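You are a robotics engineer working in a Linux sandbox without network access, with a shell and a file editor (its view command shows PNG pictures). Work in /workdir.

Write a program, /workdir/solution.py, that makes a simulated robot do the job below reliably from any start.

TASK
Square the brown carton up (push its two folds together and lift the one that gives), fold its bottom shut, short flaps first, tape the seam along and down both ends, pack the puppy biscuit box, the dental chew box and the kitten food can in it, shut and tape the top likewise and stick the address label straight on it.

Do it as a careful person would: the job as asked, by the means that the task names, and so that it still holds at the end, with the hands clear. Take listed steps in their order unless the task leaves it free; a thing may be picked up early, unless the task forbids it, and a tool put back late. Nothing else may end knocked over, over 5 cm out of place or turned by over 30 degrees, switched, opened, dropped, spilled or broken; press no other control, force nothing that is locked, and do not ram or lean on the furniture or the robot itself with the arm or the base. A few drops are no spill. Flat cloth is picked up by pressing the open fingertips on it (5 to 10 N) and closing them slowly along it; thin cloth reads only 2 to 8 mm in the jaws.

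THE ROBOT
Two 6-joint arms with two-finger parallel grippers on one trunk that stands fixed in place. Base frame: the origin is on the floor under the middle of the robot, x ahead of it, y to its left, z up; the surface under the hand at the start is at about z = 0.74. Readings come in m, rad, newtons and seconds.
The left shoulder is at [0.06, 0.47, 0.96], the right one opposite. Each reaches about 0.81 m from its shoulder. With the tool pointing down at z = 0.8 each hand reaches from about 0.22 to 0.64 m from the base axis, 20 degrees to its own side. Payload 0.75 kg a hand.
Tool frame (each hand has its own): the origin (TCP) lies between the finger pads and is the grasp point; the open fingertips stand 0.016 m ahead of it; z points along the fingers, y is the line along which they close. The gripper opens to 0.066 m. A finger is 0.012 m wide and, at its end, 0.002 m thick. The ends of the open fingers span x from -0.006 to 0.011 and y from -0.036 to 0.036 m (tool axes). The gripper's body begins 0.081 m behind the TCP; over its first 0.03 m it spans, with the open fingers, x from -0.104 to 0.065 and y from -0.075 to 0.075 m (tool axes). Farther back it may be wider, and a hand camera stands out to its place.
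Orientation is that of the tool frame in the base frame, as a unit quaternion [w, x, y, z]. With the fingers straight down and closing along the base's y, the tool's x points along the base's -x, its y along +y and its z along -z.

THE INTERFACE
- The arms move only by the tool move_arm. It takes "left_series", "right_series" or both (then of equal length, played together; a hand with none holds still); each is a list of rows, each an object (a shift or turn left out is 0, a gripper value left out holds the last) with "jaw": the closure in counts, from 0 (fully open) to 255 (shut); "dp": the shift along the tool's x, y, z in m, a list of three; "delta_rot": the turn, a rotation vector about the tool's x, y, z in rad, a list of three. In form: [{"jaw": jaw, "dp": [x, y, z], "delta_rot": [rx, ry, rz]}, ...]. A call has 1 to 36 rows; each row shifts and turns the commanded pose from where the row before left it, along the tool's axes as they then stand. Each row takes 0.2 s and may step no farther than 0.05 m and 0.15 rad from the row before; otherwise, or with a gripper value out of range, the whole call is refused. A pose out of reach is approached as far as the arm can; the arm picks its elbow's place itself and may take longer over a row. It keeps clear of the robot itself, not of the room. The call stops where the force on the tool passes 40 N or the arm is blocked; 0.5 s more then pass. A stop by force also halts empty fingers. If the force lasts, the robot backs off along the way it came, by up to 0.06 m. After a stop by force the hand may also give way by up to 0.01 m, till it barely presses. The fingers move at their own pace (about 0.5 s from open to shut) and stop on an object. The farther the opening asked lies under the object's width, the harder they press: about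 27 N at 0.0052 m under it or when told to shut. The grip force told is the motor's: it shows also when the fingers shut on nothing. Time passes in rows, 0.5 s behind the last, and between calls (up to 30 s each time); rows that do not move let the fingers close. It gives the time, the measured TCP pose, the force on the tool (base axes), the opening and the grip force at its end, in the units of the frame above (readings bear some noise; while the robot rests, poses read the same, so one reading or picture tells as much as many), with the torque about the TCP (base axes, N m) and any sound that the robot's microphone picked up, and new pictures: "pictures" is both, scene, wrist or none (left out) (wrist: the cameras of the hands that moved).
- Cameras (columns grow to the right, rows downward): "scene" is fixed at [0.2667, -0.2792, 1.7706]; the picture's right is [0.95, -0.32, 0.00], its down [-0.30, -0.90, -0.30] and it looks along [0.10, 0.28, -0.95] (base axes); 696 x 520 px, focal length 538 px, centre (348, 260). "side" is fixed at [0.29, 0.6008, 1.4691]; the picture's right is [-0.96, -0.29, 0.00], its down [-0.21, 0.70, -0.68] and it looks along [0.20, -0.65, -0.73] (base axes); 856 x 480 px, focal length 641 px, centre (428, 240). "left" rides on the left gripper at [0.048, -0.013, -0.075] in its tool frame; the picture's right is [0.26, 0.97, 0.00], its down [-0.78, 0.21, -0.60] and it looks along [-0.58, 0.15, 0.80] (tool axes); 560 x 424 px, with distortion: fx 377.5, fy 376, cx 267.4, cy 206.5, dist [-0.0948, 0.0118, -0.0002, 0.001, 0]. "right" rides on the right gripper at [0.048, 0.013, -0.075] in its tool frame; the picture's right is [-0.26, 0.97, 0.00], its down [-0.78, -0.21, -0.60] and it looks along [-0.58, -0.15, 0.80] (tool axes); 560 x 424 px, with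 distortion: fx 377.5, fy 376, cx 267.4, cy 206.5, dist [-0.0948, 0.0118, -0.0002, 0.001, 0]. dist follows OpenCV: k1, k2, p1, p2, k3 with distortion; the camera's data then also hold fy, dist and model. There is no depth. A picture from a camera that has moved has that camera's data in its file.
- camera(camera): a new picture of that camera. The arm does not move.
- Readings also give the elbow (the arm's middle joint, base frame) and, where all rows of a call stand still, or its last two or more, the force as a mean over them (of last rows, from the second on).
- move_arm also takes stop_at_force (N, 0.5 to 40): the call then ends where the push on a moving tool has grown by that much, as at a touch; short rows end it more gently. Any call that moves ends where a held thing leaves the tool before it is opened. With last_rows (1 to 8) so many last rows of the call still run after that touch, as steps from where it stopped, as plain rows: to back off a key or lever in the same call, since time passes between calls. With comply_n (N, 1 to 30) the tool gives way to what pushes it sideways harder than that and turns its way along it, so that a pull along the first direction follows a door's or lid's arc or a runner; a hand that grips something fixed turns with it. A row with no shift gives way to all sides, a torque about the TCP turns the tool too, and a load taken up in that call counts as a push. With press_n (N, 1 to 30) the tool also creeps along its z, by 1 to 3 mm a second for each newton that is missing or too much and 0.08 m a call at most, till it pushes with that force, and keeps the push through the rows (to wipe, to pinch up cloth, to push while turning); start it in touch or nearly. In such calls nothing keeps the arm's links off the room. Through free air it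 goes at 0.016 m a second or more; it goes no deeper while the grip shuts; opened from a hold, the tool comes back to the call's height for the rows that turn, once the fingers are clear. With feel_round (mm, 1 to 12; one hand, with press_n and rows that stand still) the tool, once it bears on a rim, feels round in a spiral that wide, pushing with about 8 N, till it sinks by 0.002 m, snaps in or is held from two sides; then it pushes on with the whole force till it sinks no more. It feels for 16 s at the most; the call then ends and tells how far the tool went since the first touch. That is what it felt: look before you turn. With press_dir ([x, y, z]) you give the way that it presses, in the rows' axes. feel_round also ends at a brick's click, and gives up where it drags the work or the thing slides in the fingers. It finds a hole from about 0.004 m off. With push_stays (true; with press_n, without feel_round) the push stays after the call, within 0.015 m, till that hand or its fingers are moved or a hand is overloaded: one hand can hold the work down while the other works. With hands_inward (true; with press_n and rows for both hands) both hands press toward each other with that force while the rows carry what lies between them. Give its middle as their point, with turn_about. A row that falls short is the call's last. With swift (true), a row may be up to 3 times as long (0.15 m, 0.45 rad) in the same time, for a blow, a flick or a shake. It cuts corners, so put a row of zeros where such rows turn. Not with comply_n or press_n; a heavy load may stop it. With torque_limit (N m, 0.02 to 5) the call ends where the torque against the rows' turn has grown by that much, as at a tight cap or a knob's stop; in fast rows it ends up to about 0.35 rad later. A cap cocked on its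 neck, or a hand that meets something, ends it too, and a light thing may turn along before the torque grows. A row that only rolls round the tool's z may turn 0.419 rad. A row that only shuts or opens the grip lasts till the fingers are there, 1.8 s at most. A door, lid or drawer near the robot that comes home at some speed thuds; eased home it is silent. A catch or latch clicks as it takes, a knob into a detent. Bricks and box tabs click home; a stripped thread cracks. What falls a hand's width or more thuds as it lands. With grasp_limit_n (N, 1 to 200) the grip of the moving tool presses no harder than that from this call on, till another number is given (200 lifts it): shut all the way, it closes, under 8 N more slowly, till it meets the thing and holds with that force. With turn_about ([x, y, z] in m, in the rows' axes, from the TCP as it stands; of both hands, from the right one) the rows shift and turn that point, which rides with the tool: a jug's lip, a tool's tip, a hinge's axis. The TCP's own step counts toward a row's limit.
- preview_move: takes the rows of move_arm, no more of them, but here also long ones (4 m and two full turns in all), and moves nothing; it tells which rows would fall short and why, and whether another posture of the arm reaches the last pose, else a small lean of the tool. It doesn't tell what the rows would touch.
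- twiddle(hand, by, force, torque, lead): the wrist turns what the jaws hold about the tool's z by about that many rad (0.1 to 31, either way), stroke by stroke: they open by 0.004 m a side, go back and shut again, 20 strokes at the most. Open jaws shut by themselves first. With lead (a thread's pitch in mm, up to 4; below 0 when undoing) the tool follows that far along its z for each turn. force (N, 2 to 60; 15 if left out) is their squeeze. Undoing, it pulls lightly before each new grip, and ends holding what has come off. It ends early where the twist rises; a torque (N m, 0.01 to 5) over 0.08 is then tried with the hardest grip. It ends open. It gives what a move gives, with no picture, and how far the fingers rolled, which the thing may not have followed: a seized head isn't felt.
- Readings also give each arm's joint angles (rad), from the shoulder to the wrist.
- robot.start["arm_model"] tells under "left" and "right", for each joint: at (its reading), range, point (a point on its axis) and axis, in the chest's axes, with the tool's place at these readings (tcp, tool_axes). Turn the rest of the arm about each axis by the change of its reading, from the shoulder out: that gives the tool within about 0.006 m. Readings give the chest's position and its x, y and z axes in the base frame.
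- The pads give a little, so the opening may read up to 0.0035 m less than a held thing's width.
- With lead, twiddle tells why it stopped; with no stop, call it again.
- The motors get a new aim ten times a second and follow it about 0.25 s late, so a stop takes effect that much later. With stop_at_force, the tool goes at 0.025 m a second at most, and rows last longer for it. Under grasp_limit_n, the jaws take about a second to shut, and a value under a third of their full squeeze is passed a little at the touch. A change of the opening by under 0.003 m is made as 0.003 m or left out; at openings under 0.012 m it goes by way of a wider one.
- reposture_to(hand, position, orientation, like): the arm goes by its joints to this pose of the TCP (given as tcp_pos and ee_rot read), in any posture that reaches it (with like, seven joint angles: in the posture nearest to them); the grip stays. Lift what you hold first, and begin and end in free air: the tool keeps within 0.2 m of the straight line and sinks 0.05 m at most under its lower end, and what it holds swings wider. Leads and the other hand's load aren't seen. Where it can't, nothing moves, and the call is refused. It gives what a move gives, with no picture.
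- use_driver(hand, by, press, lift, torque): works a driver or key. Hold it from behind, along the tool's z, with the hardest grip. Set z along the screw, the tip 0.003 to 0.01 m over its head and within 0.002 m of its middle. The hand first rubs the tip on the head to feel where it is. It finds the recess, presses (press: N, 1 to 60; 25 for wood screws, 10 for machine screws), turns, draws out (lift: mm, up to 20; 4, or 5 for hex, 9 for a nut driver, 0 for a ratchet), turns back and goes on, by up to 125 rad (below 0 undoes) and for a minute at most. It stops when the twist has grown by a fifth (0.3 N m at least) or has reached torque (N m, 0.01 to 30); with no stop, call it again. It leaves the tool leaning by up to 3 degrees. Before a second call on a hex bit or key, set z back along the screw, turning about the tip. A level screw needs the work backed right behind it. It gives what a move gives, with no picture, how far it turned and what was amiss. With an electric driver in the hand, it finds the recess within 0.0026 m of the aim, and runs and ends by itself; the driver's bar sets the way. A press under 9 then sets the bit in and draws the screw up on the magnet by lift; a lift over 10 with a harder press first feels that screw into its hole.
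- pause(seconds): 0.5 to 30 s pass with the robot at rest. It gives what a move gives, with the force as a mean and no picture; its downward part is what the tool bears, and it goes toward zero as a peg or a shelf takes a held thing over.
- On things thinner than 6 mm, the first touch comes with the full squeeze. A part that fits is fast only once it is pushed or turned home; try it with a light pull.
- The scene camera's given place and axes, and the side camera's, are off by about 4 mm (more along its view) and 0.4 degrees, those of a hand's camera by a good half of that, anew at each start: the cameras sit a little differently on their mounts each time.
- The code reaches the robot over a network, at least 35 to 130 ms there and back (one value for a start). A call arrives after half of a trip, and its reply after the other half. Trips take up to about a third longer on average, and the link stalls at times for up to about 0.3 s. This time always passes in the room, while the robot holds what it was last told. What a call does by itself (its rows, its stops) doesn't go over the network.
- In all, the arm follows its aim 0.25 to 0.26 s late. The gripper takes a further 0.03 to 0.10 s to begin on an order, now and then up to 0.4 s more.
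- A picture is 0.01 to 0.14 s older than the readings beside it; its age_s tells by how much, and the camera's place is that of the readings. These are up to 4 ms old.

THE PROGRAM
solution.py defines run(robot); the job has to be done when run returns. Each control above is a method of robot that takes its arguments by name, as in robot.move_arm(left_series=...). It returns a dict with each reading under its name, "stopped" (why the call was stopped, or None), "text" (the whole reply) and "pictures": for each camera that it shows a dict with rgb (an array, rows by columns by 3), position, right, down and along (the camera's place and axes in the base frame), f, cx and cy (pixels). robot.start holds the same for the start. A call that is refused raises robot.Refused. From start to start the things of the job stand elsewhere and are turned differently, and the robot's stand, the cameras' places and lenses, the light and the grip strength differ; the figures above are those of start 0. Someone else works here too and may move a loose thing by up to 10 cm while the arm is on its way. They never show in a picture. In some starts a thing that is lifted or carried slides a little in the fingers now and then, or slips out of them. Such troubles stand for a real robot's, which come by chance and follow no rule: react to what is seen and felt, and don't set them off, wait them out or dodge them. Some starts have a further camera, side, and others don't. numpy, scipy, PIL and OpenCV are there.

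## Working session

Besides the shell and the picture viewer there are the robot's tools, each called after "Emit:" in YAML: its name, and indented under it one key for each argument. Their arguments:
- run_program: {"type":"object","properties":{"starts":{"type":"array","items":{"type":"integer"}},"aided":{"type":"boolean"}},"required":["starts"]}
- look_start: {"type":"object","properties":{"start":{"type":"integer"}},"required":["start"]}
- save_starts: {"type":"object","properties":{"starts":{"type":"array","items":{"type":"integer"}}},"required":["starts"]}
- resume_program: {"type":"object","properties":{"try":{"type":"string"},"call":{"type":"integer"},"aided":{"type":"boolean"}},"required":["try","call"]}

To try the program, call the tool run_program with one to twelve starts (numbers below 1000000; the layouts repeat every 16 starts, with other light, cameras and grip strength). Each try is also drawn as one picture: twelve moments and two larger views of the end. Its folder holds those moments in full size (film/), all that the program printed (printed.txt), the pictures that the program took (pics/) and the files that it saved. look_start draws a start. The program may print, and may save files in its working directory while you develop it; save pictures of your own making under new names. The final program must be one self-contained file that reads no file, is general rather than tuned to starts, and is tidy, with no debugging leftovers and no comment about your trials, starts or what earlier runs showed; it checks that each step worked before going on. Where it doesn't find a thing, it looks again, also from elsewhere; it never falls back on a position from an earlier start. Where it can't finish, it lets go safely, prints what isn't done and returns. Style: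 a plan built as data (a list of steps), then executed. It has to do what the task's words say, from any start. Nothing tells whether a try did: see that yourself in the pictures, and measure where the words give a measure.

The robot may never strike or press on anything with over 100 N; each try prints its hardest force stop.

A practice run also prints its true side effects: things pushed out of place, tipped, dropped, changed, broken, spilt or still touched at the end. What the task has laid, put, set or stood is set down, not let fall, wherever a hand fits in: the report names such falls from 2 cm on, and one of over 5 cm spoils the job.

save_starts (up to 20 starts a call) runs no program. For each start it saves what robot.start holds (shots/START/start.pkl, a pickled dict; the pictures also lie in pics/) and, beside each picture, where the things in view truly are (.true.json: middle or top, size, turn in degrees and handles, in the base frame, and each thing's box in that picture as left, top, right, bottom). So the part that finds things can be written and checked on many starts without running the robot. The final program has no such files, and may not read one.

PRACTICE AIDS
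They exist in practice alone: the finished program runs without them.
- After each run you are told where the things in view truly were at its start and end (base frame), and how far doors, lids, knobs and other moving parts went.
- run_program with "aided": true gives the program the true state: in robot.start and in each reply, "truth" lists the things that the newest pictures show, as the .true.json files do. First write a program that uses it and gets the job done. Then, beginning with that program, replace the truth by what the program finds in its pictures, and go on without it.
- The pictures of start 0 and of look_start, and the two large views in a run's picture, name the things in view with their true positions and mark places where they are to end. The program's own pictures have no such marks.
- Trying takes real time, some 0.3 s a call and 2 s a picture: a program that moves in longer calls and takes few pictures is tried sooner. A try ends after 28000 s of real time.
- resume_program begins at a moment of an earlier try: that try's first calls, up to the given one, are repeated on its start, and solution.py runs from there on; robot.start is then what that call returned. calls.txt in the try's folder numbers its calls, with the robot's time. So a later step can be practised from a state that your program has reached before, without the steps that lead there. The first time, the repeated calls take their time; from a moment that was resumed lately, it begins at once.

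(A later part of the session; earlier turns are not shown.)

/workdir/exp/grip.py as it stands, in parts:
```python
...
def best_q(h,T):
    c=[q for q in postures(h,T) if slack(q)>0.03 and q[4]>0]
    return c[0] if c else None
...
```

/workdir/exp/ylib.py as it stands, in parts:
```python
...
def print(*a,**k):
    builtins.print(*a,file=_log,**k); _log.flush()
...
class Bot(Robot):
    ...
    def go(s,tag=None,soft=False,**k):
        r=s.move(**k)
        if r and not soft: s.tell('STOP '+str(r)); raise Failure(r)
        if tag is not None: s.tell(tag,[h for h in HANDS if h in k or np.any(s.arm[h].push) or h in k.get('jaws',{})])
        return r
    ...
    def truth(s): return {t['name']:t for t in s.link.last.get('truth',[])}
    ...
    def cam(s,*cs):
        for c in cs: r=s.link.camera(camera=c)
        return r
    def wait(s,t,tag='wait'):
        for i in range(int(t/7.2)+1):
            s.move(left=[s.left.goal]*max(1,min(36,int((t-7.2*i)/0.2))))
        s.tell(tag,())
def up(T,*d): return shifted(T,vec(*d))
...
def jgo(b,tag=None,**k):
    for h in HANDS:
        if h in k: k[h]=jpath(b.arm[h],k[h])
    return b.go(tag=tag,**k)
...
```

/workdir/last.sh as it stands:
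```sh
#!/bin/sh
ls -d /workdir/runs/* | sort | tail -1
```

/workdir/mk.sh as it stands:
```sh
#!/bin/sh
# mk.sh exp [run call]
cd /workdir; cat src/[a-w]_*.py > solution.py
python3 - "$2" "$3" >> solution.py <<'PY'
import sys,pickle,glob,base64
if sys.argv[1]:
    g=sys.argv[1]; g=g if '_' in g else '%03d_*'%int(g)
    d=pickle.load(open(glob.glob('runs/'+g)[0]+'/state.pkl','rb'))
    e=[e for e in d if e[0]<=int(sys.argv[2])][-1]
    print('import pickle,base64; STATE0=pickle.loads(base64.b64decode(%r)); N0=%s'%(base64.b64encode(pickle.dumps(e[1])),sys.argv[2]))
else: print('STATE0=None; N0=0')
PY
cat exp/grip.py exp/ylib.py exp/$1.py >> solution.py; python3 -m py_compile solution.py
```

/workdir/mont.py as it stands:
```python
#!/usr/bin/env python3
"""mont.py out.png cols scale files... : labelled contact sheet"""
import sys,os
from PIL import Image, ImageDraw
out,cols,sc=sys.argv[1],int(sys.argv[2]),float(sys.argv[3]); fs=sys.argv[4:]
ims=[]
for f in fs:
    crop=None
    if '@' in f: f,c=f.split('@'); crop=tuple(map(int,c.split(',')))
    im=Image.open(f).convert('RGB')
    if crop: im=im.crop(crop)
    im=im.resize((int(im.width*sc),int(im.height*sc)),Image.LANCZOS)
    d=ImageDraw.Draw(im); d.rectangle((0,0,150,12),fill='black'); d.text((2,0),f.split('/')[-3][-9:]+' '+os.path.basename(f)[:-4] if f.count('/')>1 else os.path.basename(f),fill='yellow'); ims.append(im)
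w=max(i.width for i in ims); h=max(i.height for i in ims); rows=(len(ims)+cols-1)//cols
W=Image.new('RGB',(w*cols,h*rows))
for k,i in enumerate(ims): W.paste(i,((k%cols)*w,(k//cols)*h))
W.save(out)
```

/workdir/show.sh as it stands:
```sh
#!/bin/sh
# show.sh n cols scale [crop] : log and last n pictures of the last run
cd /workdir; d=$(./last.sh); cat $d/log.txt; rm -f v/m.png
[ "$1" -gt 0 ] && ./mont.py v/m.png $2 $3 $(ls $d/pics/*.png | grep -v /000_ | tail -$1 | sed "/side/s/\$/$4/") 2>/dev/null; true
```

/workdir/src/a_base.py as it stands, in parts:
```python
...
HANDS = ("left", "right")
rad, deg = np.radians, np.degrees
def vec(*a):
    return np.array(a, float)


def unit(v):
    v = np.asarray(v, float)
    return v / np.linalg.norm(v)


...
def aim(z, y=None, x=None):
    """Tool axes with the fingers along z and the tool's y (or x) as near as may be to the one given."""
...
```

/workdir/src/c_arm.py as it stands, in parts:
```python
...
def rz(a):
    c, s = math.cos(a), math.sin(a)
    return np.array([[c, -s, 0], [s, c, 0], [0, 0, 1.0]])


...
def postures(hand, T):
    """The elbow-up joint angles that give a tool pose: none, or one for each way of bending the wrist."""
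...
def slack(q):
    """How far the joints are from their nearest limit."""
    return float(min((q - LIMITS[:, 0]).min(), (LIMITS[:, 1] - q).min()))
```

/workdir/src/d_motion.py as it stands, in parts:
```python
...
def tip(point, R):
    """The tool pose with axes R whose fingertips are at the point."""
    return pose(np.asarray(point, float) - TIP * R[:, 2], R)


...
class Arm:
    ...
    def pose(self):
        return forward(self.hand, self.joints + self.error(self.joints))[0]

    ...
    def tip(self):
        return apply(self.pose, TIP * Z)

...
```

View /workdir/start0/pics/000_scene.png

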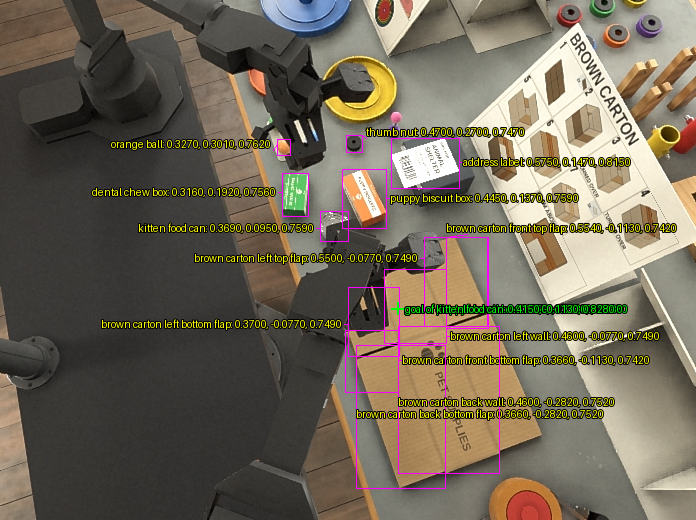

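```bash
cd /workdir; ls runs | tail -5; ls runs/054_start0 runs/054_start0/pics | head -60; cat runs/054_start0/log.txt | tail -30; cat runs/055_start0/log.txt | head -30; ./mont.py v/m.png 2 0.8 $(ls runs/054_start0/pics/*side.png | tail -1) $(ls runs/055_start0/pics/*side.png | tail -1)
```

```text
051_start0
052_start0
053_start0
054_start0
055_start0
runs/054_start0:
calls.txt
film
film.png
log.txt
pics
printed.txt
solution.py
state.pkl

runs/054_start0/pics:
086_side.json
086_side.png
088_side.json
088_side.png
094_side.json
094_side.png
[56] touch t=144.7 C[0.465, -0.2, 0.742] yaw-92.0 tilt0 bw=90.8 lw=89.2 rw=89.2 
      l tip[ 0.47  -0.075  0.844] e[-0.  2. -0.] r[0.3 0.  0.1] F[-3.5  3.6  2. ] w0.0
      r tip[ 0.461 -0.327  0.845] e[ 0. -2.  1.] r[-0.4 -0.5  0.1] F[ 2.4 -0.3 -2.6] w0.0499
[57] squeeze t=145.6 C[0.465, -0.2, 0.742] yaw-92.0 tilt0 bw=91.8 lw=88.2 rw=88.2 
      l tip[ 0.467 -0.078  0.845] e[-3. -1.  1.] r[ 0.1  0.  -0.1] F[-2.4  5.6  2.4] w0.0
      r tip[ 0.461 -0.324  0.845] e[-0.  1.  1.] r[-0.3 -0.6  0.4] F[ 1.4 -3.8 -2.3] w0.0499
[58] 45 t=149.4 C[0.375, -0.177, 0.856] yaw-92.0 tilt45 bw=91.9 lw=88.1 rw=88.1 
      l tip[ 0.452 -0.059  0.93 ] e[-3. -2.  1.] r[ 0.  -0.1 -0.4] F[ 4.3 -0.8 -2.8] w0.0
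      r tip[ 0.445 -0.305  0.93 ] e[-1.  0.  2.] r[-0.1 -0.6  0.4] F[ 2.2 -3.6 -3. ] w0.0499
[60] 90 t=153.2 C[0.352, -0.158, 0.877] yaw-88.0 tilt59 bw=95.1 lw=84.9 rw=84.9 
      l tip[ 0.437 -0.038  0.93 ] e[-3. -1.  1.] r[-0.1 -0.1 -0.3] F[ 4.8 -0.4 -3.2] w0.0
      r tip[ 0.43  -0.284  0.93 ] e[-1.  1.  2.] r[-0.2 -0.4  0.2] F[ 2.3 -3.9 -1.6] w0.0499
[62] down t=155.8 C[0.352, -0.158, 0.859] yaw-89.0 tilt65 bw=94.1 ftf=8.1 lw=86.0 rw=86.0 
      l tip[ 0.439 -0.038  0.883] e[-1. -1.  6.] r[-0.2 -0.   0. ] F[-2.5  4.6  2.9] w0.0
      r tip[ 0.429 -0.284  0.878] e[-2.  1.  1.] r[0.1 0.1 0.5] F[-1.6 -1.4  3.1] w0.0502
[63] relax t=156.7 C[0.389, -0.159, 0.874] yaw-87.0 tilt81 bw=94.6 ftf=2.6 lw=85.4 rw=85.4 
[64] off t=158.1 C[0.416, -0.163, 0.876] yaw-86.0 tilt90 bw=94.6 lw=85.4 rw=85.4 
      l tip[ 0.44  -0.007  0.88 ] e[-1.  0.  3.] r[-0.  -0.3 -0. ] F[ 2.9 -3.1 -3. ] w0.0
      r tip[ 0.43  -0.318  0.878] e[-0. -3.  1.] r[-0.1 -0.2  0.1] F[-1.8  1.1  1.8] w0.0499
None
[65] off t=158.9 C[0.416, -0.163, 0.876] yaw-86.0 tilt90 bw=94.6 lw=85.4 rw=85.4 
      l tip[ 0.44  -0.006  0.881] e[-1.  1.  4.] r[-0.1 -0.3 -0.1] F[ 3.3 -2.6 -1.8] w0.0
      r tip[ 0.43  -0.318  0.878] e[-0. -3.  1.] r[-0.1 -0.3  0.1] F[-2.2  0.8  1.8] w0.0499
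None
{'': [0.416, -0.163, 0.876], 'left wall': [0.494, -0.041, 0.876], 'right wall': [0.513, -0.284, 0.876], 'left bottom flap': [0.494, -0.041, 0.966], 'left top flap': [0.494, -0.041, 0.787], 'right top flap': [0.513, -0.284, 0.787], 'right bottom flap': [0.513, -0.284, 0.966], 'front bottom flap': [0.417, -0.163, 0.97], 'front top flap': [0.417, -0.163, 0.783], 'back wall': [0.59, -0.163, 0.876]}
{'name': 'brown carton right bottom flap', 'centre': [0.513, -0.284, 0.966], 'handles': [[0.485, -0.284, 1.001]], 'moves': 'turns', 'axis': [-1.0, 0.0, 0.0], 'pivot': [0.513, -0.284, 0.923], 'now': 0.0, 'shut_open': [90.0, 0.0]}
[array([0.192, 0.366, 1.313, 0.438, 1.391, 1.699]), array([ 0.192,  0.366,  1.313, -2.703, -1.391, -1.442])] [-0.296  0.445  1.989  1.372  1.739 -0.88 ]
[69] a0 t=172.2 C[0.416, -0.163, 0.876] yaw-86.0 tilt90 bw=94.6 lw=85.4 rw=85.4 
      r tip[ 0.512 -0.292  0.992] e[-1. -2.  1.] r[-0.1 -0.1  0.4] F[-4.9 -0.8 -1.2] w0.0
[70] a10 t=173.2 C[0.417, -0.153, 0.876] yaw-85.0 tilt90 bw=94.6 lw=85.4 rw=85.4 
      r tip[ 0.514 -0.281  0.992] e[ 1. -3.  1.] r[-0.2 -0.   0.2] F[-4.7 -2.2 -1.5] w0.0
[71] a20 t=174.4 C[0.418, -0.143, 0.876] yaw-84.0 tilt90 bw=94.6 lw=85.4 rw=85.4 
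      r tip[ 0.513 -0.269  0.99 ] e[ 0. -2.  1.] r[-0.1 -0.1  0.2] F[-4.5 -1.3 -0.5] w0.0
[72] a30 t=175.4 C[0.418, -0.132, 0.876] yaw-84.0 tilt90 bw=94.7 lw=85.3 rw=85.3 
      r tip[ 0.515 -0.258  0.986] e[ 2. -3.  1.] r[-0.1 -0.1 -0.1] F[-3.2 -1.7 -0.4] w0.0
[73] a45 t=176.6 C[0.419, -0.117, 0.876] yaw-83.0 tilt90 bw=94.7 lw=85.3 rw=85.3 
      r tip[ 0.516 -0.242  0.977] e[ 3. -2.  2.] r[ 0.  -0.6 -0. ] F[-1.4 -0.3  0.9] w0.0
[74] a60 t=177.8 C[0.419, -0.108, 0.876] yaw-83.0 tilt90 bw=94.7 lw=85.3 rw=85.3 
      r tip[ 0.514 -0.232  0.963] e[ 1. -4.  0.] r[-0.  -0.4 -0.1] F[ 0.8 -0.5  1.1] w0.0
[75] a75 t=179.1 C[0.42, -0.102, 0.876] yaw-82.0 tilt90 bw=94.7 lw=85.3 rw=85.3 
      r tip[ 0.515 -0.225  0.947] e[ 2. -5.  0.] r[-0.2 -0.3 -0.3] F[ 1.2 -1.4  0.8] w0.0
[76] a90 t=180.3 C[0.427, -0.102, 0.876] yaw-79.0 tilt90 bw=94.7 lw=85.3 rw=85.3 
      r tip[ 0.515 -0.222  0.929] e[ 2. -6. -0.] r[-0.1 -0.4 -0.1] F[ 1.1 -0.8  0.9] w0.0
[78] back t=183.5 C[0.427, -0.102, 0.876] yaw-79.0 tilt90 bw=94.7 lw=85.3 rw=85.3 
      r tip[ 0.514 -0.258  0.988] e[ 1. -3.  3.] r[ 0.1 -0.6 -0.1] F[ 0.6  0.7 -2.2] w0.0
[79] again t=188.1 C[0.435, -0.1, 0.876] yaw-78.0 tilt90 btf=7.1 bw=95.7 lw=84.3 rw=84.3 
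      r tip[ 0.526 -0.218  0.92 ] e[12.  9. 36.] r[ 3.1 -3.6 -0.5] F[ 0.8  0.5 26.9] w0.0
[80] back t=191.6 C[0.43, -0.101, 0.876] yaw-77.0 tilt90 bw=95.6 lw=84.4 rw=84.4 
      r tip[ 0.513 -0.23   0.966] e[ 0. -2.  4.] r[ 0.3 -0.4  0.1] F[ 0.   0.2 -1.5] w0.0
[82] wait t=202.8 C[0.43, -0.101, 0.876] yaw-77.0 tilt90 bw=95.6 lw=84.4 rw=84.4 
```

View /workdir/v/m.png

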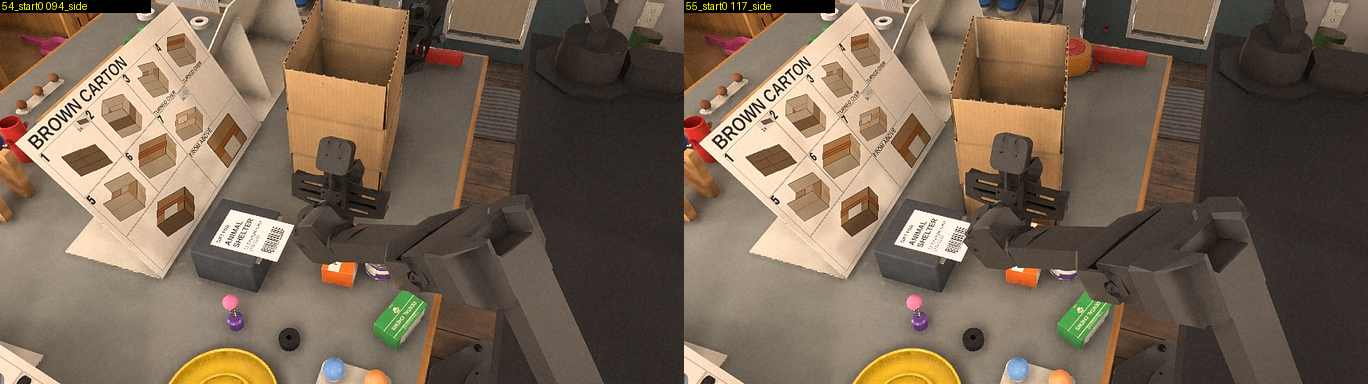

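```bash
cd /workdir; cat >> exp/ylib.py <<'E'
def cframe(b):
    "carton centre, long axis (right->left wall), from the truth"
    T=b.truth(); l,r=[vec(*T['brown carton %s wall'%s]['centre']) for s in ('left','right')]
    return (l+r)/2, unit(l-r)
def lean(az,t,x=None,y=None):
    "tool leaning t deg from down, pointing toward azimuth az deg"
    d=vec(math.cos(rad(az)),math.sin(rad(az)),0); z=-Z*math.cos(rad(t))+d*math.sin(rad(t))
    return aim(z,y=y) if y is not None else aim(z,x=-d if x is None else x)
E
cat > exp/e42.py <<'E'
def main(b):
    c,n=cframe(b); print(c,n); print({k:v for k,v in b.truth().items() if 'flap' in k and 'bottom' in k})
    R={'left':lean(-70,42),'right':lean(75,35)}
    def at(h,a,r=0.062,out=0.0):
        s=1 if h=='left' else -1; P=c+s*n*0.122; P[2]=0.923
        a=rad(a); d=Z*math.cos(a)-s*n*math.sin(a); m=Z*math.sin(a)+s*n*math.cos(a)
        return tip(P+r*d+m*(0.005+out),R[h])
    for h in HANDS: print(postures(h,at(h,0)),postures(h,at(h,90)),b.arm[h].q)
    b.go(right=up(b.right.goal,0,-0.05,0.13),jaws={'right':0},left=up(b.left.goal,0,0.05,0.13))
    jgo(b,right=at('right',0,out=0.03),left=at('left',0,out=0.03))
    for a in (0,10,20,30,45,60,75,90):
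        b.go(f'a{a}',right=at('right',a),left=at('left',a),speed=0.006)
    b.cam('side')
    for a in (75,60,45,30):
        b.go(f'back{a}',right=at('right',a),left=at('left',a),speed=0.006)
    b.wait(10)
    b.cam('side')
E
./mk.sh e42 54 65
```

```text
(no output)
```

Emit:
resume_program:
  try: "runs/054_start0"
  call: 66
  aided: true

```text
start 0: the program ran to its end; ended at 196 s after 19 calls; force stops 0; side effects: none; picture: runs/056_start0/film.png
truly, at the start (base frame, m): brown carton middle [0.46, -0.113, 0.742], turned -90.0 degrees; puppy biscuit box middle [0.445, 0.137, 0.759], turned -86.0 degrees; brown carton inside top [0.415, -0.113, 0.828], turned -90.0 degrees; dental chew box middle [0.316, 0.192, 0.756], turned 68.0 degrees; kitten food can middle [0.369, 0.095, 0.759], turned -88.0 degrees; address label middle [0.575, 0.147, 0.815], turned -90.0 degrees; brown carton left bottom flap middle [0.37, -0.077, 0.749], turned to 0.0 degrees (shut 90.0, open 0.0); brown carton front bottom flap middle [0.366, -0.113, 0.742], turned to 0.0 degrees (shut 90.0, open 0.0); brown carton left wall middle [0.46, -0.077, 0.749], turned to 2.0 degrees (shut 90.0, open 0.0); orange ball middle [0.327, 0.301, 0.762], turned -90.0 degrees; brown carton back bottom flap middle [0.366, -0.282, 0.752], turned to 0.0 degrees (shut 90.0, open 0.0); blue ball middle [0.389, 0.301, 0.762], turned -90.0 degrees; brown carton back wall middle [0.46, -0.282, 0.752], turned to 178.0 degrees (shut 90.0, open 0.0); brown carton left top flap middle [0.55, -0.077, 0.749], turned to 0.0 degrees (shut 90.0, open 0.0); brown carton front top flap middle [0.554, -0.113, 0.742], turned to 0.0 degrees (shut 90.0, open 0.0); thumb nut middle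 [0.47, 0.27, 0.747], turned -90.0 degrees
truly, at the end (base frame, m): brown carton middle [0.407, -0.168, 0.876], turned -84.0 degrees; puppy biscuit box middle [0.434, 0.099, 0.759], turned -87.0 degrees; brown carton inside top [0.493, -0.158, 0.921], turned -84.0 degrees; dental chew box middle [0.316, 0.192, 0.756], turned 68.0 degrees; kitten food can middle [0.369, 0.095, 0.759], turned -88.0 degrees; address label middle [0.575, 0.147, 0.815], turned -90.0 degrees; brown carton left bottom flap middle [0.481, -0.067, 0.96], turned to 32.6 degrees (shut 90.0, open 0.0); brown carton right bottom flap middle [0.506, -0.261, 0.958], turned to 35.3 degrees (shut 90.0, open 0.0); brown carton left wall middle [0.48, -0.044, 0.876], turned to 85.1 degrees (shut 90.0, open 0.0); brown carton right wall middle [0.507, -0.286, 0.876], turned to 85.1 degrees (shut 90.0, open 0.0); brown carton back bottom flap middle [0.582, -0.163, 0.97], turned to -1.5 degrees (shut 90.0, open 0.0); brown carton front bottom flap middle [0.406, -0.168, 0.97], turned to -1.5 degrees (shut 90.0, open 0.0); brown carton back wall middle [0.58, -0.163, 0.876], turned to 94.9 degrees (shut 90.0, open 0.0); brown carton left top flap middle [0.48, -0.044, 0.787], turned to -0.0 degrees (shut 90.0, open 0.0); brown carton back top flap middle [0.58, -0.163, 0.783], turned to -0.1 degrees (shut 90.0, open 0.0); brown carton front top flap middle [0.408, -0.167, 0.783], turned to 2.0 degrees (shut 90.0, open 0.0)
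truly, parts that move: brown carton left bottom flap turns from 90 (shut) to 0 (open) degrees: 0 at the start, 0 to 66.1 on the way, 32.6 at the end; brown carton front bottom flap turns from 90 (shut) to 0 (open) degrees: 0 at the start, -4 to 1.1 on the way, -1.5 at the end; brown carton left wall turns from 90 (shut) to 0 (open) degrees: 2 at the start, 2 to 86.9 on the way, 85.1 at the end; brown carton back bottom flap turns from 90 (shut) to 0 (open) degrees: 0 at the start, -5.6 to 0 on the way, -1.5 at the end; brown carton back wall turns from 90 (shut) to 0 (open) degrees: 178 at the start, 93.1 to 178 on the way, 94.9 at the end; brown carton left top flap turns from 90 (shut) to 0 (open) degrees: 0 at the start, 0 to 0 on the way, -0 at the end; brown carton front top flap turns from 90 (shut) to 0 (open) degrees: 0 at the start, 0 to 2 on the way, 2 at the end; brown carton right wall turns from 90 (shut) to 0 (open) degrees: 85.4 at the start, 85.1 to 86.9 on the way, 85.1 at the end
```

```bash
cd /workdir; ./show.sh 2 2 0.8
```

```text
[ 0.504 -0.162  0.876] [-0.078  0.997  0.   ]
{'brown carton left bottom flap': {'name': 'brown carton left bottom flap', 'centre': [0.494, -0.041, 0.966], 'handles': [[0.521, -0.041, 1.001]], 'moves': 'turns', 'axis': [1.0, 0.0, 0.0], 'pivot': [0.494, -0.041, 0.923], 'now': -0.0, 'shut_open': [90.0, 0.0]}, 'brown carton right bottom flap': {'name': 'brown carton right bottom flap', 'centre': [0.513, -0.284, 0.966], 'handles': [[0.485, -0.284, 1.001]], 'moves': 'turns', 'axis': [-1.0, 0.0, 0.0], 'pivot': [0.513, -0.284, 0.923], 'now': 0.0, 'shut_open': [90.0, 0.0]}, 'brown carton front bottom flap': {'name': 'brown carton front bottom flap', 'centre': [0.417, -0.163, 0.97], 'handles': [[0.415, -0.124, 1.005]], 'moves': 'turns',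 'axis': [-0.08, 1.0, 0.0], 'pivot': [0.416, -0.163, 0.927], 'now': 1.1, 'shut_open': [90.0, 0.0]}}
[array([-0.767,  0.672,  0.938, -0.388,  0.889,  0.601]), array([-0.767,  0.672,  0.938,  2.753, -0.889, -2.541])] [array([-0.843,  1.011,  0.494, -0.306,  0.963,  0.466]), array([-0.843,  1.011,  0.494,  2.835, -0.963, -2.675])] [-0.598  0.8    1.549 -1.853  1.05   2.373]
[array([ 0.145,  0.259,  1.557,  0.619,  1.139, -1.377]), array([ 0.145,  0.259,  1.557, -2.523, -1.139,  1.765])] [array([ 0.299,  0.349,  1.621,  0.652,  0.928, -1.346]), array([ 0.299,  0.349,  1.621, -2.49 , -0.928,  1.795])] [-0.166  0.707  1.999  1.454  1.625 -1.139]
[69] a0 t=171.3 C[0.416, -0.163, 0.876] yaw-86.0 tilt90 bw=94.6 lw=85.4 rw=85.4 
      l tip[ 0.492 -0.036  0.986] e[-2.  0.  1.] r[ 0.3 -0.1 -0.2] F[-4.1  3.9 -1. ] w0.0
      r tip[ 0.512 -0.291  0.989] e[-2. -2.  4.] r[-0.2 -0.3  0.1] F[-4.  -0.5 -1.3] w0.0
[70] a10 t=172.4 C[0.416, -0.165, 0.876] yaw-85.0 tilt90 bw=94.6 lbf=3.5 lw=85.4 rbf=2.9 rw=85.4 
      l tip[ 0.498 -0.042  0.985] e[ 3.  4. -0.] r[ 0.5 -0.1  0.3] F[-4.8  6.4 -0.8] w0.0
      r tip[ 0.514 -0.285  0.986] e[ 1. -6.  1.] r[-0.4 -0.5 -0.3] F[-1.9 -2.5  0.3] w0.0
[71] a20 t=173.4 C[0.416, -0.165, 0.876] yaw-85.0 tilt90 bw=94.6 lbf=8.5 lw=85.4 rbf=7.7 rw=85.4 
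      l tip[ 0.504 -0.048  0.983] e[ 9.  9. -0.] r[ 0.7 -0.2  0.9] F[-4.8  7.7 -0.9] w0.0
      r tip[ 0.514 -0.28   0.983] e[  2. -12.   0.] r[-0.6 -0.3 -0.9] F[-3.8 -3.7 -0.2] w0.0
[72] a30 t=174.4 C[0.416, -0.165, 0.876] yaw-85.0 tilt90 bw=94.6 lbf=14.0 lw=85.4 rbf=13.3 rw=85.4 
      l tip[ 0.511 -0.053  0.979] e[15. 14.  0.] r[ 0.8 -0.3  1.4] F[-4.6  9.2 -0.6] w0.0
      r tip[ 0.516 -0.274  0.979] e[  5. -16.   0.] r[-0.7 -0.3 -1.3] F[-1.9 -5.1  1.4] w0.0
[73] a45 t=175.7 C[0.416, -0.165, 0.876] yaw-85.0 tilt90 bw=94.6 lbf=26.5 lw=85.4 rbf=26.8 rw=85.4 
      l tip[ 0.516 -0.064  0.974] e[19. 16.  4.] r[ 0.5 -0.4  1.8] F[-5.  10.8  0.9] w0.0
      r tip[ 0.518 -0.263  0.972] e[  8. -19.   2.] r[-0.5 -0.7 -1.7] F[ 0.9 -5.6  3.4] w0.0
[74] a60 t=176.9 C[0.415, -0.165, 0.876] yaw-85.0 tilt90 bw=94.6 lbf=41.2 lw=85.4 rbf=44.1 rw=85.4 
      l tip[ 0.516 -0.077  0.966] e[17. 15.  8.] r[-0.2 -0.7  1.7] F[-3.9  8.9  2.6] w0.0
      r tip[ 0.517 -0.249  0.963] e[  7. -16.   5.] r[-0.2 -0.9 -1.4] F[ 1.5 -4.3  5.7] w0.0
[75] a75 t=178.2 C[0.417, -0.166, 0.876] yaw-86.0 tilt90 bbf=-3.1 bw=94.2 fbf=-2.7 lbf=58.0 lw=85.8 rbf=60.3 rw=85.8 
      l tip[ 0.518 -0.087  0.956] e[19. 13. 11.] r[-0.7 -1.   1.8] F[1.6 4.1 7.3] w0.0
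      r tip[ 0.518 -0.241  0.953] e[  9. -15.   9.] r[ 0.3 -1.2 -1.6] F[ 0.  -4.8  8.1] w0.0
[76] a90 t=179.4 C[0.419, -0.166, 0.876] yaw-86.0 tilt90 bbf=-5.6 btf=2.4 bw=94.0 fbf=-4.0 lbf=66.0 lw=86.0 rbf=70.8 rw=86.0 
      l tip[ 0.52  -0.09   0.949] e[20. 13. 21.] r[-1.4 -1.6  2.3] F[1.6 4.2 9.7] w0.0
      r tip[ 0.52  -0.238  0.945] e[ 11. -15.  17.] r[ 0.8 -2.2 -1.8] F[-1.2 -6.2 16.5] w0.0
[78] back75 t=180.7 C[0.413, -0.167, 0.876] yaw-86.0 tilt90 bbf=-1.7 bw=93.1 lbf=57.9 lw=86.9 rbf=65.7 rw=86.9 
      l tip[ 0.512 -0.088  0.957] e[13. 11. 13.] r[-0.5 -0.9  1.3] F[-0.7  3.6  0.4] w0.0
      r tip[ 0.513 -0.237  0.951] e[  4. -11.   7.] r[ 0. -1. -1.] F[-0.1 -1.5  0. ] w0.0
[79] back60 t=181.9 C[0.409, -0.167, 0.876] yaw-85.0 tilt90 bw=93.9 lbf=47.5 lw=86.1 rbf=52.8 rw=86.1 
      l tip[ 0.507 -0.083  0.964] e[8. 8. 6.] r[ 0.  -0.3  1. ] F[ 6.5 -4.9  2. ] w0.0
      r tip[ 0.509 -0.239  0.961] e[ 0. -6.  3.] r[-0.  -0.4 -0.5] F[-0.1 -0.7 -2.3] w0.0
[80] back45 t=183.2 C[0.407, -0.168, 0.876] yaw-84.0 tilt90 bw=94.9 lbf=37.6 lw=85.1 rbf=39.6 rw=85.1 
      l tip[ 0.499 -0.079  0.975] e[2. 2. 5.] r[ 0.1 -0.2  0.3] F[ 5.2 -6.   1.9] w0.0
      r tip[ 0.51  -0.247  0.973] e[ 0. -3.  2.] r[-0.  -0.2 -0.1] F[-0.4 -0.7 -2.8] w0.0
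[81] back30 t=184.4 C[0.407, -0.168, 0.876] yaw-84.0 tilt90 bw=94.9 lbf=32.6 lw=85.1 rbf=35.3 rw=85.1 
      l tip[ 0.496 -0.067  0.983] e[-1.  1.  3.] r[ 0.1 -0.  -0. ] F[ 5.8 -6.9  0.6] w0.0
      r tip[ 0.51  -0.26   0.981] e[-1. -2.  2.] r[-0.  -0.3 -0. ] F[ 0.5  0.2 -1.6] w0.0
[83] wait t=195.6 C[0.407, -0.168, 0.876] yaw-84.0 tilt90 bw=94.9 lbf=32.6 lw=85.1 rbf=35.3 rw=85.1 
```

View /workdir/v/m.png

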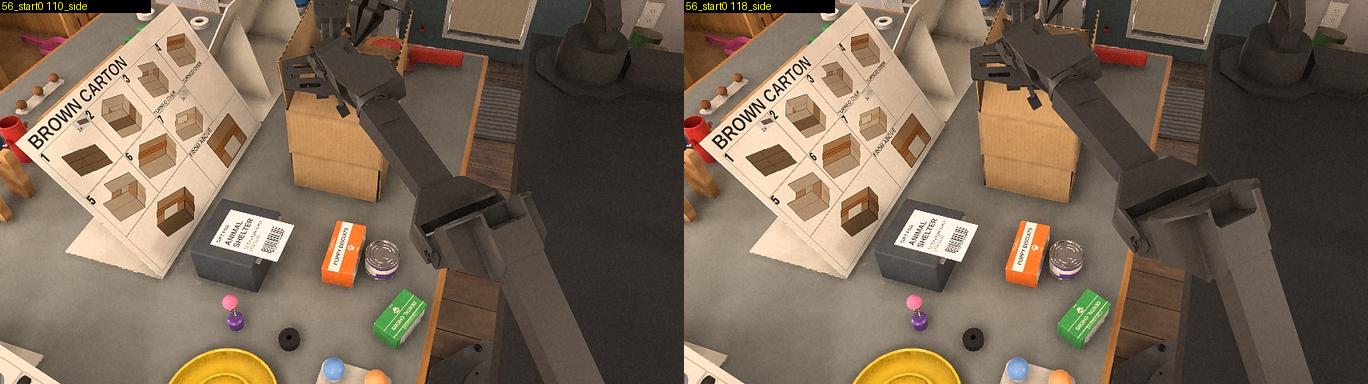

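```bash
cd /workdir; cat >> exp/ylib.py <<'E'
def place(b,wall,c1,turn,ztop,tag='place'):
    "pinch the upright flap over a long wall (wall = outward normal approx) and bring the carton centre to c1"
    T=b.truth(); c,n=cframe(b)
    f=[vec(*T[k]['centre']) for k in ('brown carton front wall','brown carton back wall','brown carton') if k in T]
    f=max([p for p in f]+[2*c-p for p in f],key=lambda p:(p-c)@wall)
    m=unit(np.cross(n,Z)); t=unit(np.cross(f-c,Z)); ang=rad(T['brown carton']['yaw']); t=vec(math.cos(ang),math.sin(ang),0); m=np.cross(t,Z); m*=np.sign(m@wall)
    p=c+m*0.087; p[2]=ztop-0.022
    best=None
    for s in (1,-1):
        R=aim(-Z,y=s*m); G=pose(p,R)
        P=[pose(c+(c1-c)*k*vec(1,1,0),rz(turn*k))@pose(-c)@G for k in np.linspace(0,1,9)]
        qs=[best_q('right',x) for x in P]
        if all(q is not None for q in qs) and np.abs(np.diff(qs,axis=0)).max()<0.6:
            sc=min(slack(q) for q in qs)-0.1*abs(qs[0][5]-b.right.q[5])
            if best is None or sc>best[0]: best=(sc,P)
    P=best[1]
    jgo(b,right=up(P[0],0,0,0.06),jaws={'right':0.04})
    b.go(right=P[0],speed=0.012); b.go(jaws={'right':0}); b.go('pinched',right=[P[0]]*4)
    b.go(tag,right=P[1:],speed=0.012,turn=0.07)
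    b.go(jaws={'right':0.04},right=[P[-1]]*4,soft=True); b.go('off',right=up(P[-1],0,0,0.06),soft=True)
E
cat > exp/e43.py <<'E'
def main(b):
    b.go(right=up(b.right.goal,0,-0.05,0.2),left=up(b.left.goal,0,0.1,0.17))
    place(b,-X,vec(0.41,-0.13,0.876),rad(-4),1.012)
    c,n=cframe(b); print(c,n)
    def at(h,a,r=0.066,out=0.0):
        s=1 if h=='left' else -1; P=c+s*n*0.122; P[2]=0.923
        t=rad(np.interp(a,[0,90,130],[42,34,28])); R=aim(-Z*math.cos(t)-s*n*math.sin(t),x=-s*n)
        a=rad(a); d=Z*math.cos(a)-s*n*math.sin(a); m=Z*math.sin(a)+s*n*math.cos(a)
        return tip(P+r*d+m*(0.004+out),R)
    def push(a,F): return {h:-F*(Z*math.sin(rad(a))+s*n*math.cos(rad(a))) for h,s in zip(HANDS,(1,-1))}
    for h in HANDS: print([best_q(h,at(h,a)) for a in (0,90,130)],b.arm[h].q)
    b.go(right=up(b.right.goal,0,-0.2,0.0),jaws={'right':0})
    jgo(b,right=at('right',0,out=0.03),left=at('left',0,out=0.03))
    for a in (0,15,30,45,60,75,90,100,110,120,130):
        b.go(f'a{a}',right=at('right',a),left=at('left',a),speed=0.006,push=push(a,min(a/35,1)*5))
        if a==90: b.cam('side')
    b.cam('side')
    for a in (110,90,70):
        b.go(f'back{a}',right=at('right',a),left=at('left',a),speed=0.006,push=push(a,2.5*(a==110)))
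    b.go(right=up(b.right.goal,0,-0.08,0.12),left=up(b.left.goal,0,0.08,0.12))
    b.wait(10)
    b.cam('side')
E
./mk.sh e43 54 65
```

```text
(no output)
```

Emit:
resume_program:
  try: "runs/054_start0"
  call: 66
  aided: true

```text
start 0: the program ran to its end; ended at 225 s after 31 calls; force stops 0; side effects: none; picture: runs/057_start0/film.png
truly, at the start (base frame, m): brown carton middle [0.46, -0.113, 0.742], turned -90.0 degrees; puppy biscuit box middle [0.445, 0.137, 0.759], turned -86.0 degrees; brown carton inside top [0.415, -0.113, 0.828], turned -90.0 degrees; dental chew box middle [0.316, 0.192, 0.756], turned 68.0 degrees; kitten food can middle [0.369, 0.095, 0.759], turned -88.0 degrees; address label middle [0.575, 0.147, 0.815], turned -90.0 degrees; brown carton left bottom flap middle [0.37, -0.077, 0.749], turned to 0.0 degrees (shut 90.0, open 0.0); brown carton front bottom flap middle [0.366, -0.113, 0.742], turned to 0.0 degrees (shut 90.0, open 0.0); brown carton left wall middle [0.46, -0.077, 0.749], turned to 2.0 degrees (shut 90.0, open 0.0); orange ball middle [0.327, 0.301, 0.762], turned -90.0 degrees; brown carton back bottom flap middle [0.366, -0.282, 0.752], turned to 0.0 degrees (shut 90.0, open 0.0); blue ball middle [0.389, 0.301, 0.762], turned -90.0 degrees; brown carton back wall middle [0.46, -0.282, 0.752], turned to 178.0 degrees (shut 90.0, open 0.0); brown carton left top flap middle [0.55, -0.077, 0.749], turned to 0.0 degrees (shut 90.0, open 0.0); brown carton front top flap middle [0.554, -0.113, 0.742], turned to 0.0 degrees (shut 90.0, open 0.0); thumb nut middle [0.47, 0.27, 0.747], turned -90.0 degrees
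truly, at the end (base frame, m): brown carton middle [0.321, -0.096, 0.876], turned -46.0 degrees; puppy biscuit box middle [0.434, 0.1, 0.759], turned -87.0 degrees; brown carton inside top [0.383, -0.036, 0.921], turned -46.0 degrees; dental chew box middle [0.316, 0.192, 0.756], turned 68.0 degrees; kitten food can middle [0.369, 0.095, 0.759], turned -88.0 degrees; address label middle [0.575, 0.147, 0.815], turned -90.0 degrees; brown carton right bottom flap middle [0.49, -0.174, 0.966], turned to 1.3 degrees (shut 90.0, open 0.0); brown carton left bottom flap middle [0.323, 0.0, 0.966], turned to 1.4 degrees (shut 90.0, open 0.0); brown carton front bottom flap middle [0.32, -0.097, 0.97], turned to -1.3 degrees (shut 90.0, open 0.0); brown carton back bottom flap middle [0.493, -0.077, 0.97], turned to -1.1 degrees (shut 90.0, open 0.0); brown carton right wall middle [0.491, -0.175, 0.876], turned to 51.1 degrees (shut 90.0, open 0.0); brown carton left wall middle [0.323, 0.001, 0.876], turned to 51.1 degrees (shut 90.0, open 0.0); brown carton back wall middle [0.493, -0.077, 0.876], turned to 128.9 degrees (shut 90.0, open 0.0); brown carton right top flap middle [0.491, -0.176, 0.787], turned to -1.2 degrees (shut 90.0, open 0.0); brown carton left top flap middle [0.323, 0.001, 0.787], turned to -0.0 degrees (shut 90.0, open 0.0); brown carton front top flap middle [0.32, -0.096, 0.783], turned to -0.8 degrees (shut 90.0, open 0.0)
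truly, parts that move: brown carton left bottom flap turns from 90 (shut) to 0 (open) degrees: 0 at the start, 0 to 5.2 on the way, 1.4 at the end; brown carton front bottom flap turns from 90 (shut) to 0 (open) degrees: 0 at the start, -3.7 to 1.1 on the way, -1.3 at the end; brown carton left wall turns from 90 (shut) to 0 (open) degrees: 2 at the start, 2 to 85.4 on the way, 51.1 at the end; brown carton back bottom flap turns from 90 (shut) to 0 (open) degrees: 0 at the start, -3.5 to 0 on the way, -1.1 at the end; brown carton back wall turns from 90 (shut) to 0 (open) degrees: 178 at the start, 94.6 to 178 on the way, 128.9 at the end; brown carton left top flap turns from 90 (shut) to 0 (open) degrees: 0 at the start, 0 to 0 on the way, -0 at the end; brown carton front top flap turns from 90 (shut) to 0 (open) degrees: 0 at the start, -2.7 to 1.3 on the way, -0.8 at the end; brown carton right wall turns from 90 (shut) to 0 (open) degrees: 85.4 at the start, 22.6 to 85.4 on the way, 51.1 at the end
```

```bash
cd /workdir; ./show.sh 3 3 0.8 @150,0,720,400
```

```text
[70] pinched t=171.1 C[0.413, -0.094, 0.876] yaw-87.0 tilt89 bw=103.7 lw=76.3 rw=76.3 
      r tip[ 0.416 -0.172  0.972] e[-1. -3. -2.] r[-0.2 -0.2  0.3] F[-0.3 -1.8  2. ] w0.0024
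[71] place t=175.0 C[0.325, -0.056, 0.88] yaw-91.0 tilt91 bw=103.7 lw=76.3 rw=76.3 
      r tip[ 0.324 -0.134  0.976] e[ 1. -4.  2.] r[-0.4 -0.4 -0.1] F[ 3.4  3.6 -0.6] w0.0024
[73] off t=177.8 C[0.323, -0.057, 0.876] yaw-91.0 tilt90 bw=103.7 lw=76.3 rw=76.3 
      r tip[ 0.323 -0.132  1.034] e[ 0. -2.  0.] r[-0.  -0.5 -0.2] F[ 0.  -0.5 -2.3] w0.0403
[ 0.407 -0.078  0.876] [0.016 1.    0.   ]
[array([-0.669,  0.341,  1.476, -0.708,  0.958, -1.913]), array([-0.815,  0.597,  1.205, -0.499,  0.953, -2.157]), array([-0.824,  0.646,  1.227, -0.412,  0.944, -2.189])] [-0.401  0.338  1.71  -1.575  1.167  2.016]
[array([0.341, 0.076, 1.853, 0.796, 1.07 , 1.581]), array([0.559, 0.259, 1.755, 0.649, 0.889, 1.789]), array([0.572, 0.318, 1.784, 0.555, 0.834, 1.823])] [ 0.912  0.242  1.286  0.     1.614 -0.658]
[77] a0 t=196.0 C[0.321, -0.059, 0.876] yaw-90.0 tilt90 bw=103.6 lw=76.4 rw=76.4 
      l tip[0.41  0.049 0.99 ] e[1. 1. 1.] r[ 0.2  0.  -0.1] F[-3.2  4.3 -0.4] w0.0
      r tip[ 0.404 -0.207  0.989] e[-1. -3.  0.] r[-0.1 -0.  -0.2] F[-3.2 -2.   0.1] w0.0
[78] a15 t=197.3 C[0.32, -0.066, 0.876] yaw-70.0 tilt90 bw=120.0 lbf=5.2 lw=60.0 rbf=5.1 rw=60.0 
      l tip[0.407 0.03  0.987] e[-2. -0. -1.] r[ 0.   0.1 -0.1] F[-3.1  4.  -0.2] w0.0
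      r tip[ 0.403 -0.187  0.988] e[-2.  0.  0.] r[0.1 0.  0.3] F[-3.3 -1.8 -1.2] w0.0
[79] a30 t=198.5 C[0.323, -0.063, 0.876] yaw-56.0 tilt90 bw=136.5 lbf=4.3 lw=43.5 rbf=4.3 rw=43.5 
      l tip[0.402 0.011 0.979] e[-6. -3. -3.] r[ 0.   0.5 -0.8] F[-3.1  4.5 -1.2] w0.0
      r tip[ 0.401 -0.168  0.979] e[-4.  2. -3.] r[0.  0.2 0.8] F[-2.3 -2.3 -0.9] w0.0
[80] a45 t=199.7 C[0.324, -0.065, 0.876] yaw-49.0 tilt90 bw=144.3 lbf=3.5 lw=35.7 rbf=2.8 rw=35.7 
      l tip[ 0.402 -0.001  0.964] e[-6. -1. -8.] r[ 0.5  0.5 -0.8] F[-3.4  4.  -0.3] w0.0
      r tip[ 0.403 -0.156  0.972] e[-3.  1. -0.] r[0.1 0.  0.2] F[-2.6 -3.6  2.8] w0.0
[81] a60 t=201.0 C[0.32, -0.062, 0.876] yaw-45.0 tilt90 bw=148.9 fbf=-1.6 lbf=2.7 lw=31.1 rbf=3.1 rw=31.1 
      l tip[ 0.402 -0.012  0.953] e[-6. -1. -6.] r[ 0.6  0.5 -0.4] F[-3.4  5.8  2.7] w0.0
      r tip[ 0.405 -0.147  0.958] e[-1. -2. -1.] r[-0.  -0.   0.4] F[-2.4 -2.9  2.4] w0.0
[82] a75 t=202.2 C[0.325, -0.057, 0.876] yaw-45.0 tilt90 bbf=-2.6 bw=153.1 fbf=-2.4 ftf=-2.7 lbf=4.0 lw=26.9 rbf=4.2 rw=26.9 
      l tip[ 0.405 -0.018  0.942] e[-3.  1. -2.] r[ 0.4  0.4 -0.2] F[-4.2  6.9  5.2] w0.0
      r tip[ 0.409 -0.143  0.945] e[ 3. -6.  1.] r[ 0.3 -0.3 -0.6] F[-1.8 -4.2  6.4] w0.0
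[83] a90 t=203.4 C[0.329, -0.055, 0.876] yaw-45.0 tilt90 bbf=-3.5 btf=-1.7 bw=155.7 fbf=-3.7 lbf=5.1 lw=24.3 rw=24.3 
      l tip[ 0.406 -0.023  0.933] e[-2. -1.  6.] r[-0.5  0.3 -0.2] F[-4.5  4.7  8. ] w0.0
      r tip[ 0.411 -0.143  0.925] e[ 5. -9. -2.] r[-0.4  0.1 -0.8] F[ 2.7 -2.5  7.6] w0.0
[85] a100 t=204.6 C[0.33, -0.053, 0.876] yaw-45.0 tilt90 bw=156.5 lbf=1.7 lw=23.5 rw=23.5 
      l tip[ 0.408 -0.022  0.924] e[-0.  0.  8.] r[-0.7 -0.1 -0.1] F[-4.4  6.8 12. ] w0.0
      r tip[ 0.413 -0.142  0.925] e[ 7. -8.  9.] r[ 1.2 -0.6 -1.3] F[-1.1 -3.9 17.1] w0.0
[86] a110 t=205.6 C[0.332, -0.051, 0.876] yaw-45.0 tilt90 bw=156.7 lbf=2.0 lw=23.3 rw=23.3 
      l tip[ 0.409 -0.02   0.924] e[ 1. -1. 20.] r[-1.8 -0.4  0. ] F[-6.6  7.6 18.2] w0.0
      r tip[ 0.415 -0.14   0.924] e[ 8. -4. 20.] r[ 2.2 -1.7 -1.5] F[-2.7 -4.7 24.4] w0.0
[87] a120 t=206.8 C[0.334, -0.05, 0.876] yaw-45.0 tilt90 btf=2.0 bw=157.1 lbf=2.3 lw=22.9 rw=22.9 
      l tip[ 0.411 -0.019  0.923] e[ 3. -4. 29.] r[-3.  -0.8  0.4] F[-2.9  5.6 26.6] w0.0
      r tip[ 0.417 -0.139  0.924] e[10.  1. 30.] r[ 3.4 -2.5 -1.8] F[-1.7 -2.  29.8] w0.0
[88] a130 t=207.8 C[0.335, -0.049, 0.876] yaw-45.0 tilt89 btf=3.3 bw=157.1 lbf=2.3 lw=22.9 rtf=-1.9 rw=22.9 
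      l tip[ 0.412 -0.019  0.923] e[ 3. -9. 39.] r[-4.4 -1.3  0.5] F[-1.   2.8 31.2] w0.0
      r tip[ 0.418 -0.138  0.923] e[11.  8. 39.] r[ 4.6 -3.3 -1.8] F[-2.2  0.6 37.9] w0.0
[90] back110 t=209.4 C[0.332, -0.051, 0.876] yaw-45.0 tilt90 bw=156.7 lw=23.3 rw=23.3 
      l tip[ 0.409 -0.019  0.924] e[ 1.  0. 19.] r[-1.3 -1.4 -0.3] F[-0.1  1.3  1.9] w0.0
      r tip[ 0.415 -0.14   0.925] e[ 8. -4. 20.] r[ 1.4 -2.7 -0.6] F[ 0.  -1.8  9.5] w0.0
[91] back90 t=210.9 C[0.332, -0.043, 0.878] yaw-49.0 tilt89 bw=157.4 lw=22.6 rw=22.6 
      l tip[ 0.409 -0.02   0.927] e[1. 2. 0.] r[ 0.2 -0.   0.1] F[ 4.  -3.6 -1.5] w0.0
      r tip[ 0.408 -0.138  0.928] e[ 2. -4.  1.] r[-0.1 -0.6  0.1] F[ 1.1 -0.1 -2.1] w0.0
[92] back70 t=212.3 C[0.328, -0.048, 0.884] yaw-47.0 tilt88 bw=152.9 lw=27.1 rw=27.1 
      l tip[ 0.409 -0.015  0.951] e[1. 2. 2.] r[0.2 0.1 0.1] F[ 3.2 -3.5 -1. ] w0.0
      r tip[ 0.408 -0.143  0.95 ] e[ 1. -4.  0.] r[-0.2 -0.4  0.1] F[ 0.2 -1.  -2.5] w0.0
[95] wait t=225.2 C[0.321, -0.096, 0.876] yaw-46.0 tilt90 bw=128.9 lw=51.1 rw=51.1 
```

View /workdir/v/m.png

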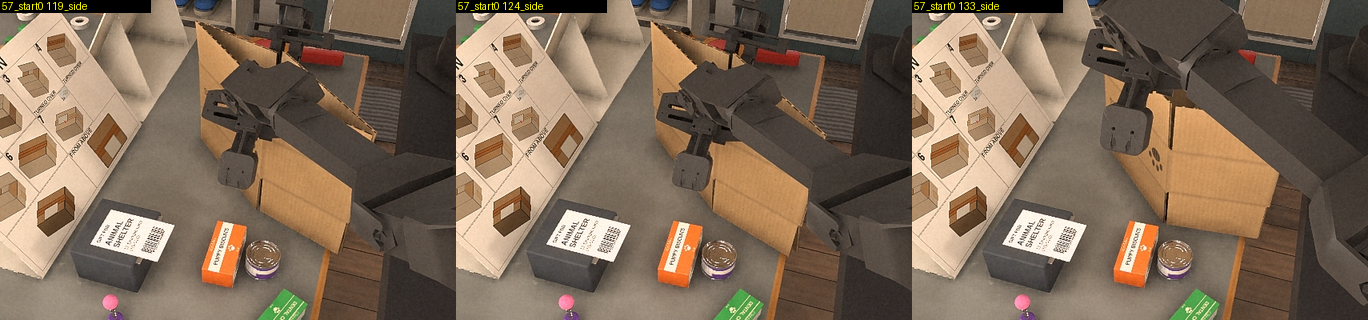

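```bash
cd /workdir; cat > exp/e43.py <<'E'
def main(b):
    b.go('up',right=up(b.right.goal,0,-0.05,0.0),left=up(b.left.goal,0,0.1,0.17))
    b.go('up',right=up(b.right.goal,0,-0.02,0.2))
    jgo(b,'turn',right=pose((0.38,-0.38,1.08),aim(-Z,y=X)))
    b.go('over',right=up(b.right.goal,0.03,0.2,0))
    place(b,-X,vec(0.41,-0.13,0.876),rad(-4),1.012)
    b.go('away',right=up(b.right.goal,0,-0.2,0.0),jaws={'right':0})
    b.wait(20)
E
./mk.sh e43 54 65
```

```text
(no output)
```

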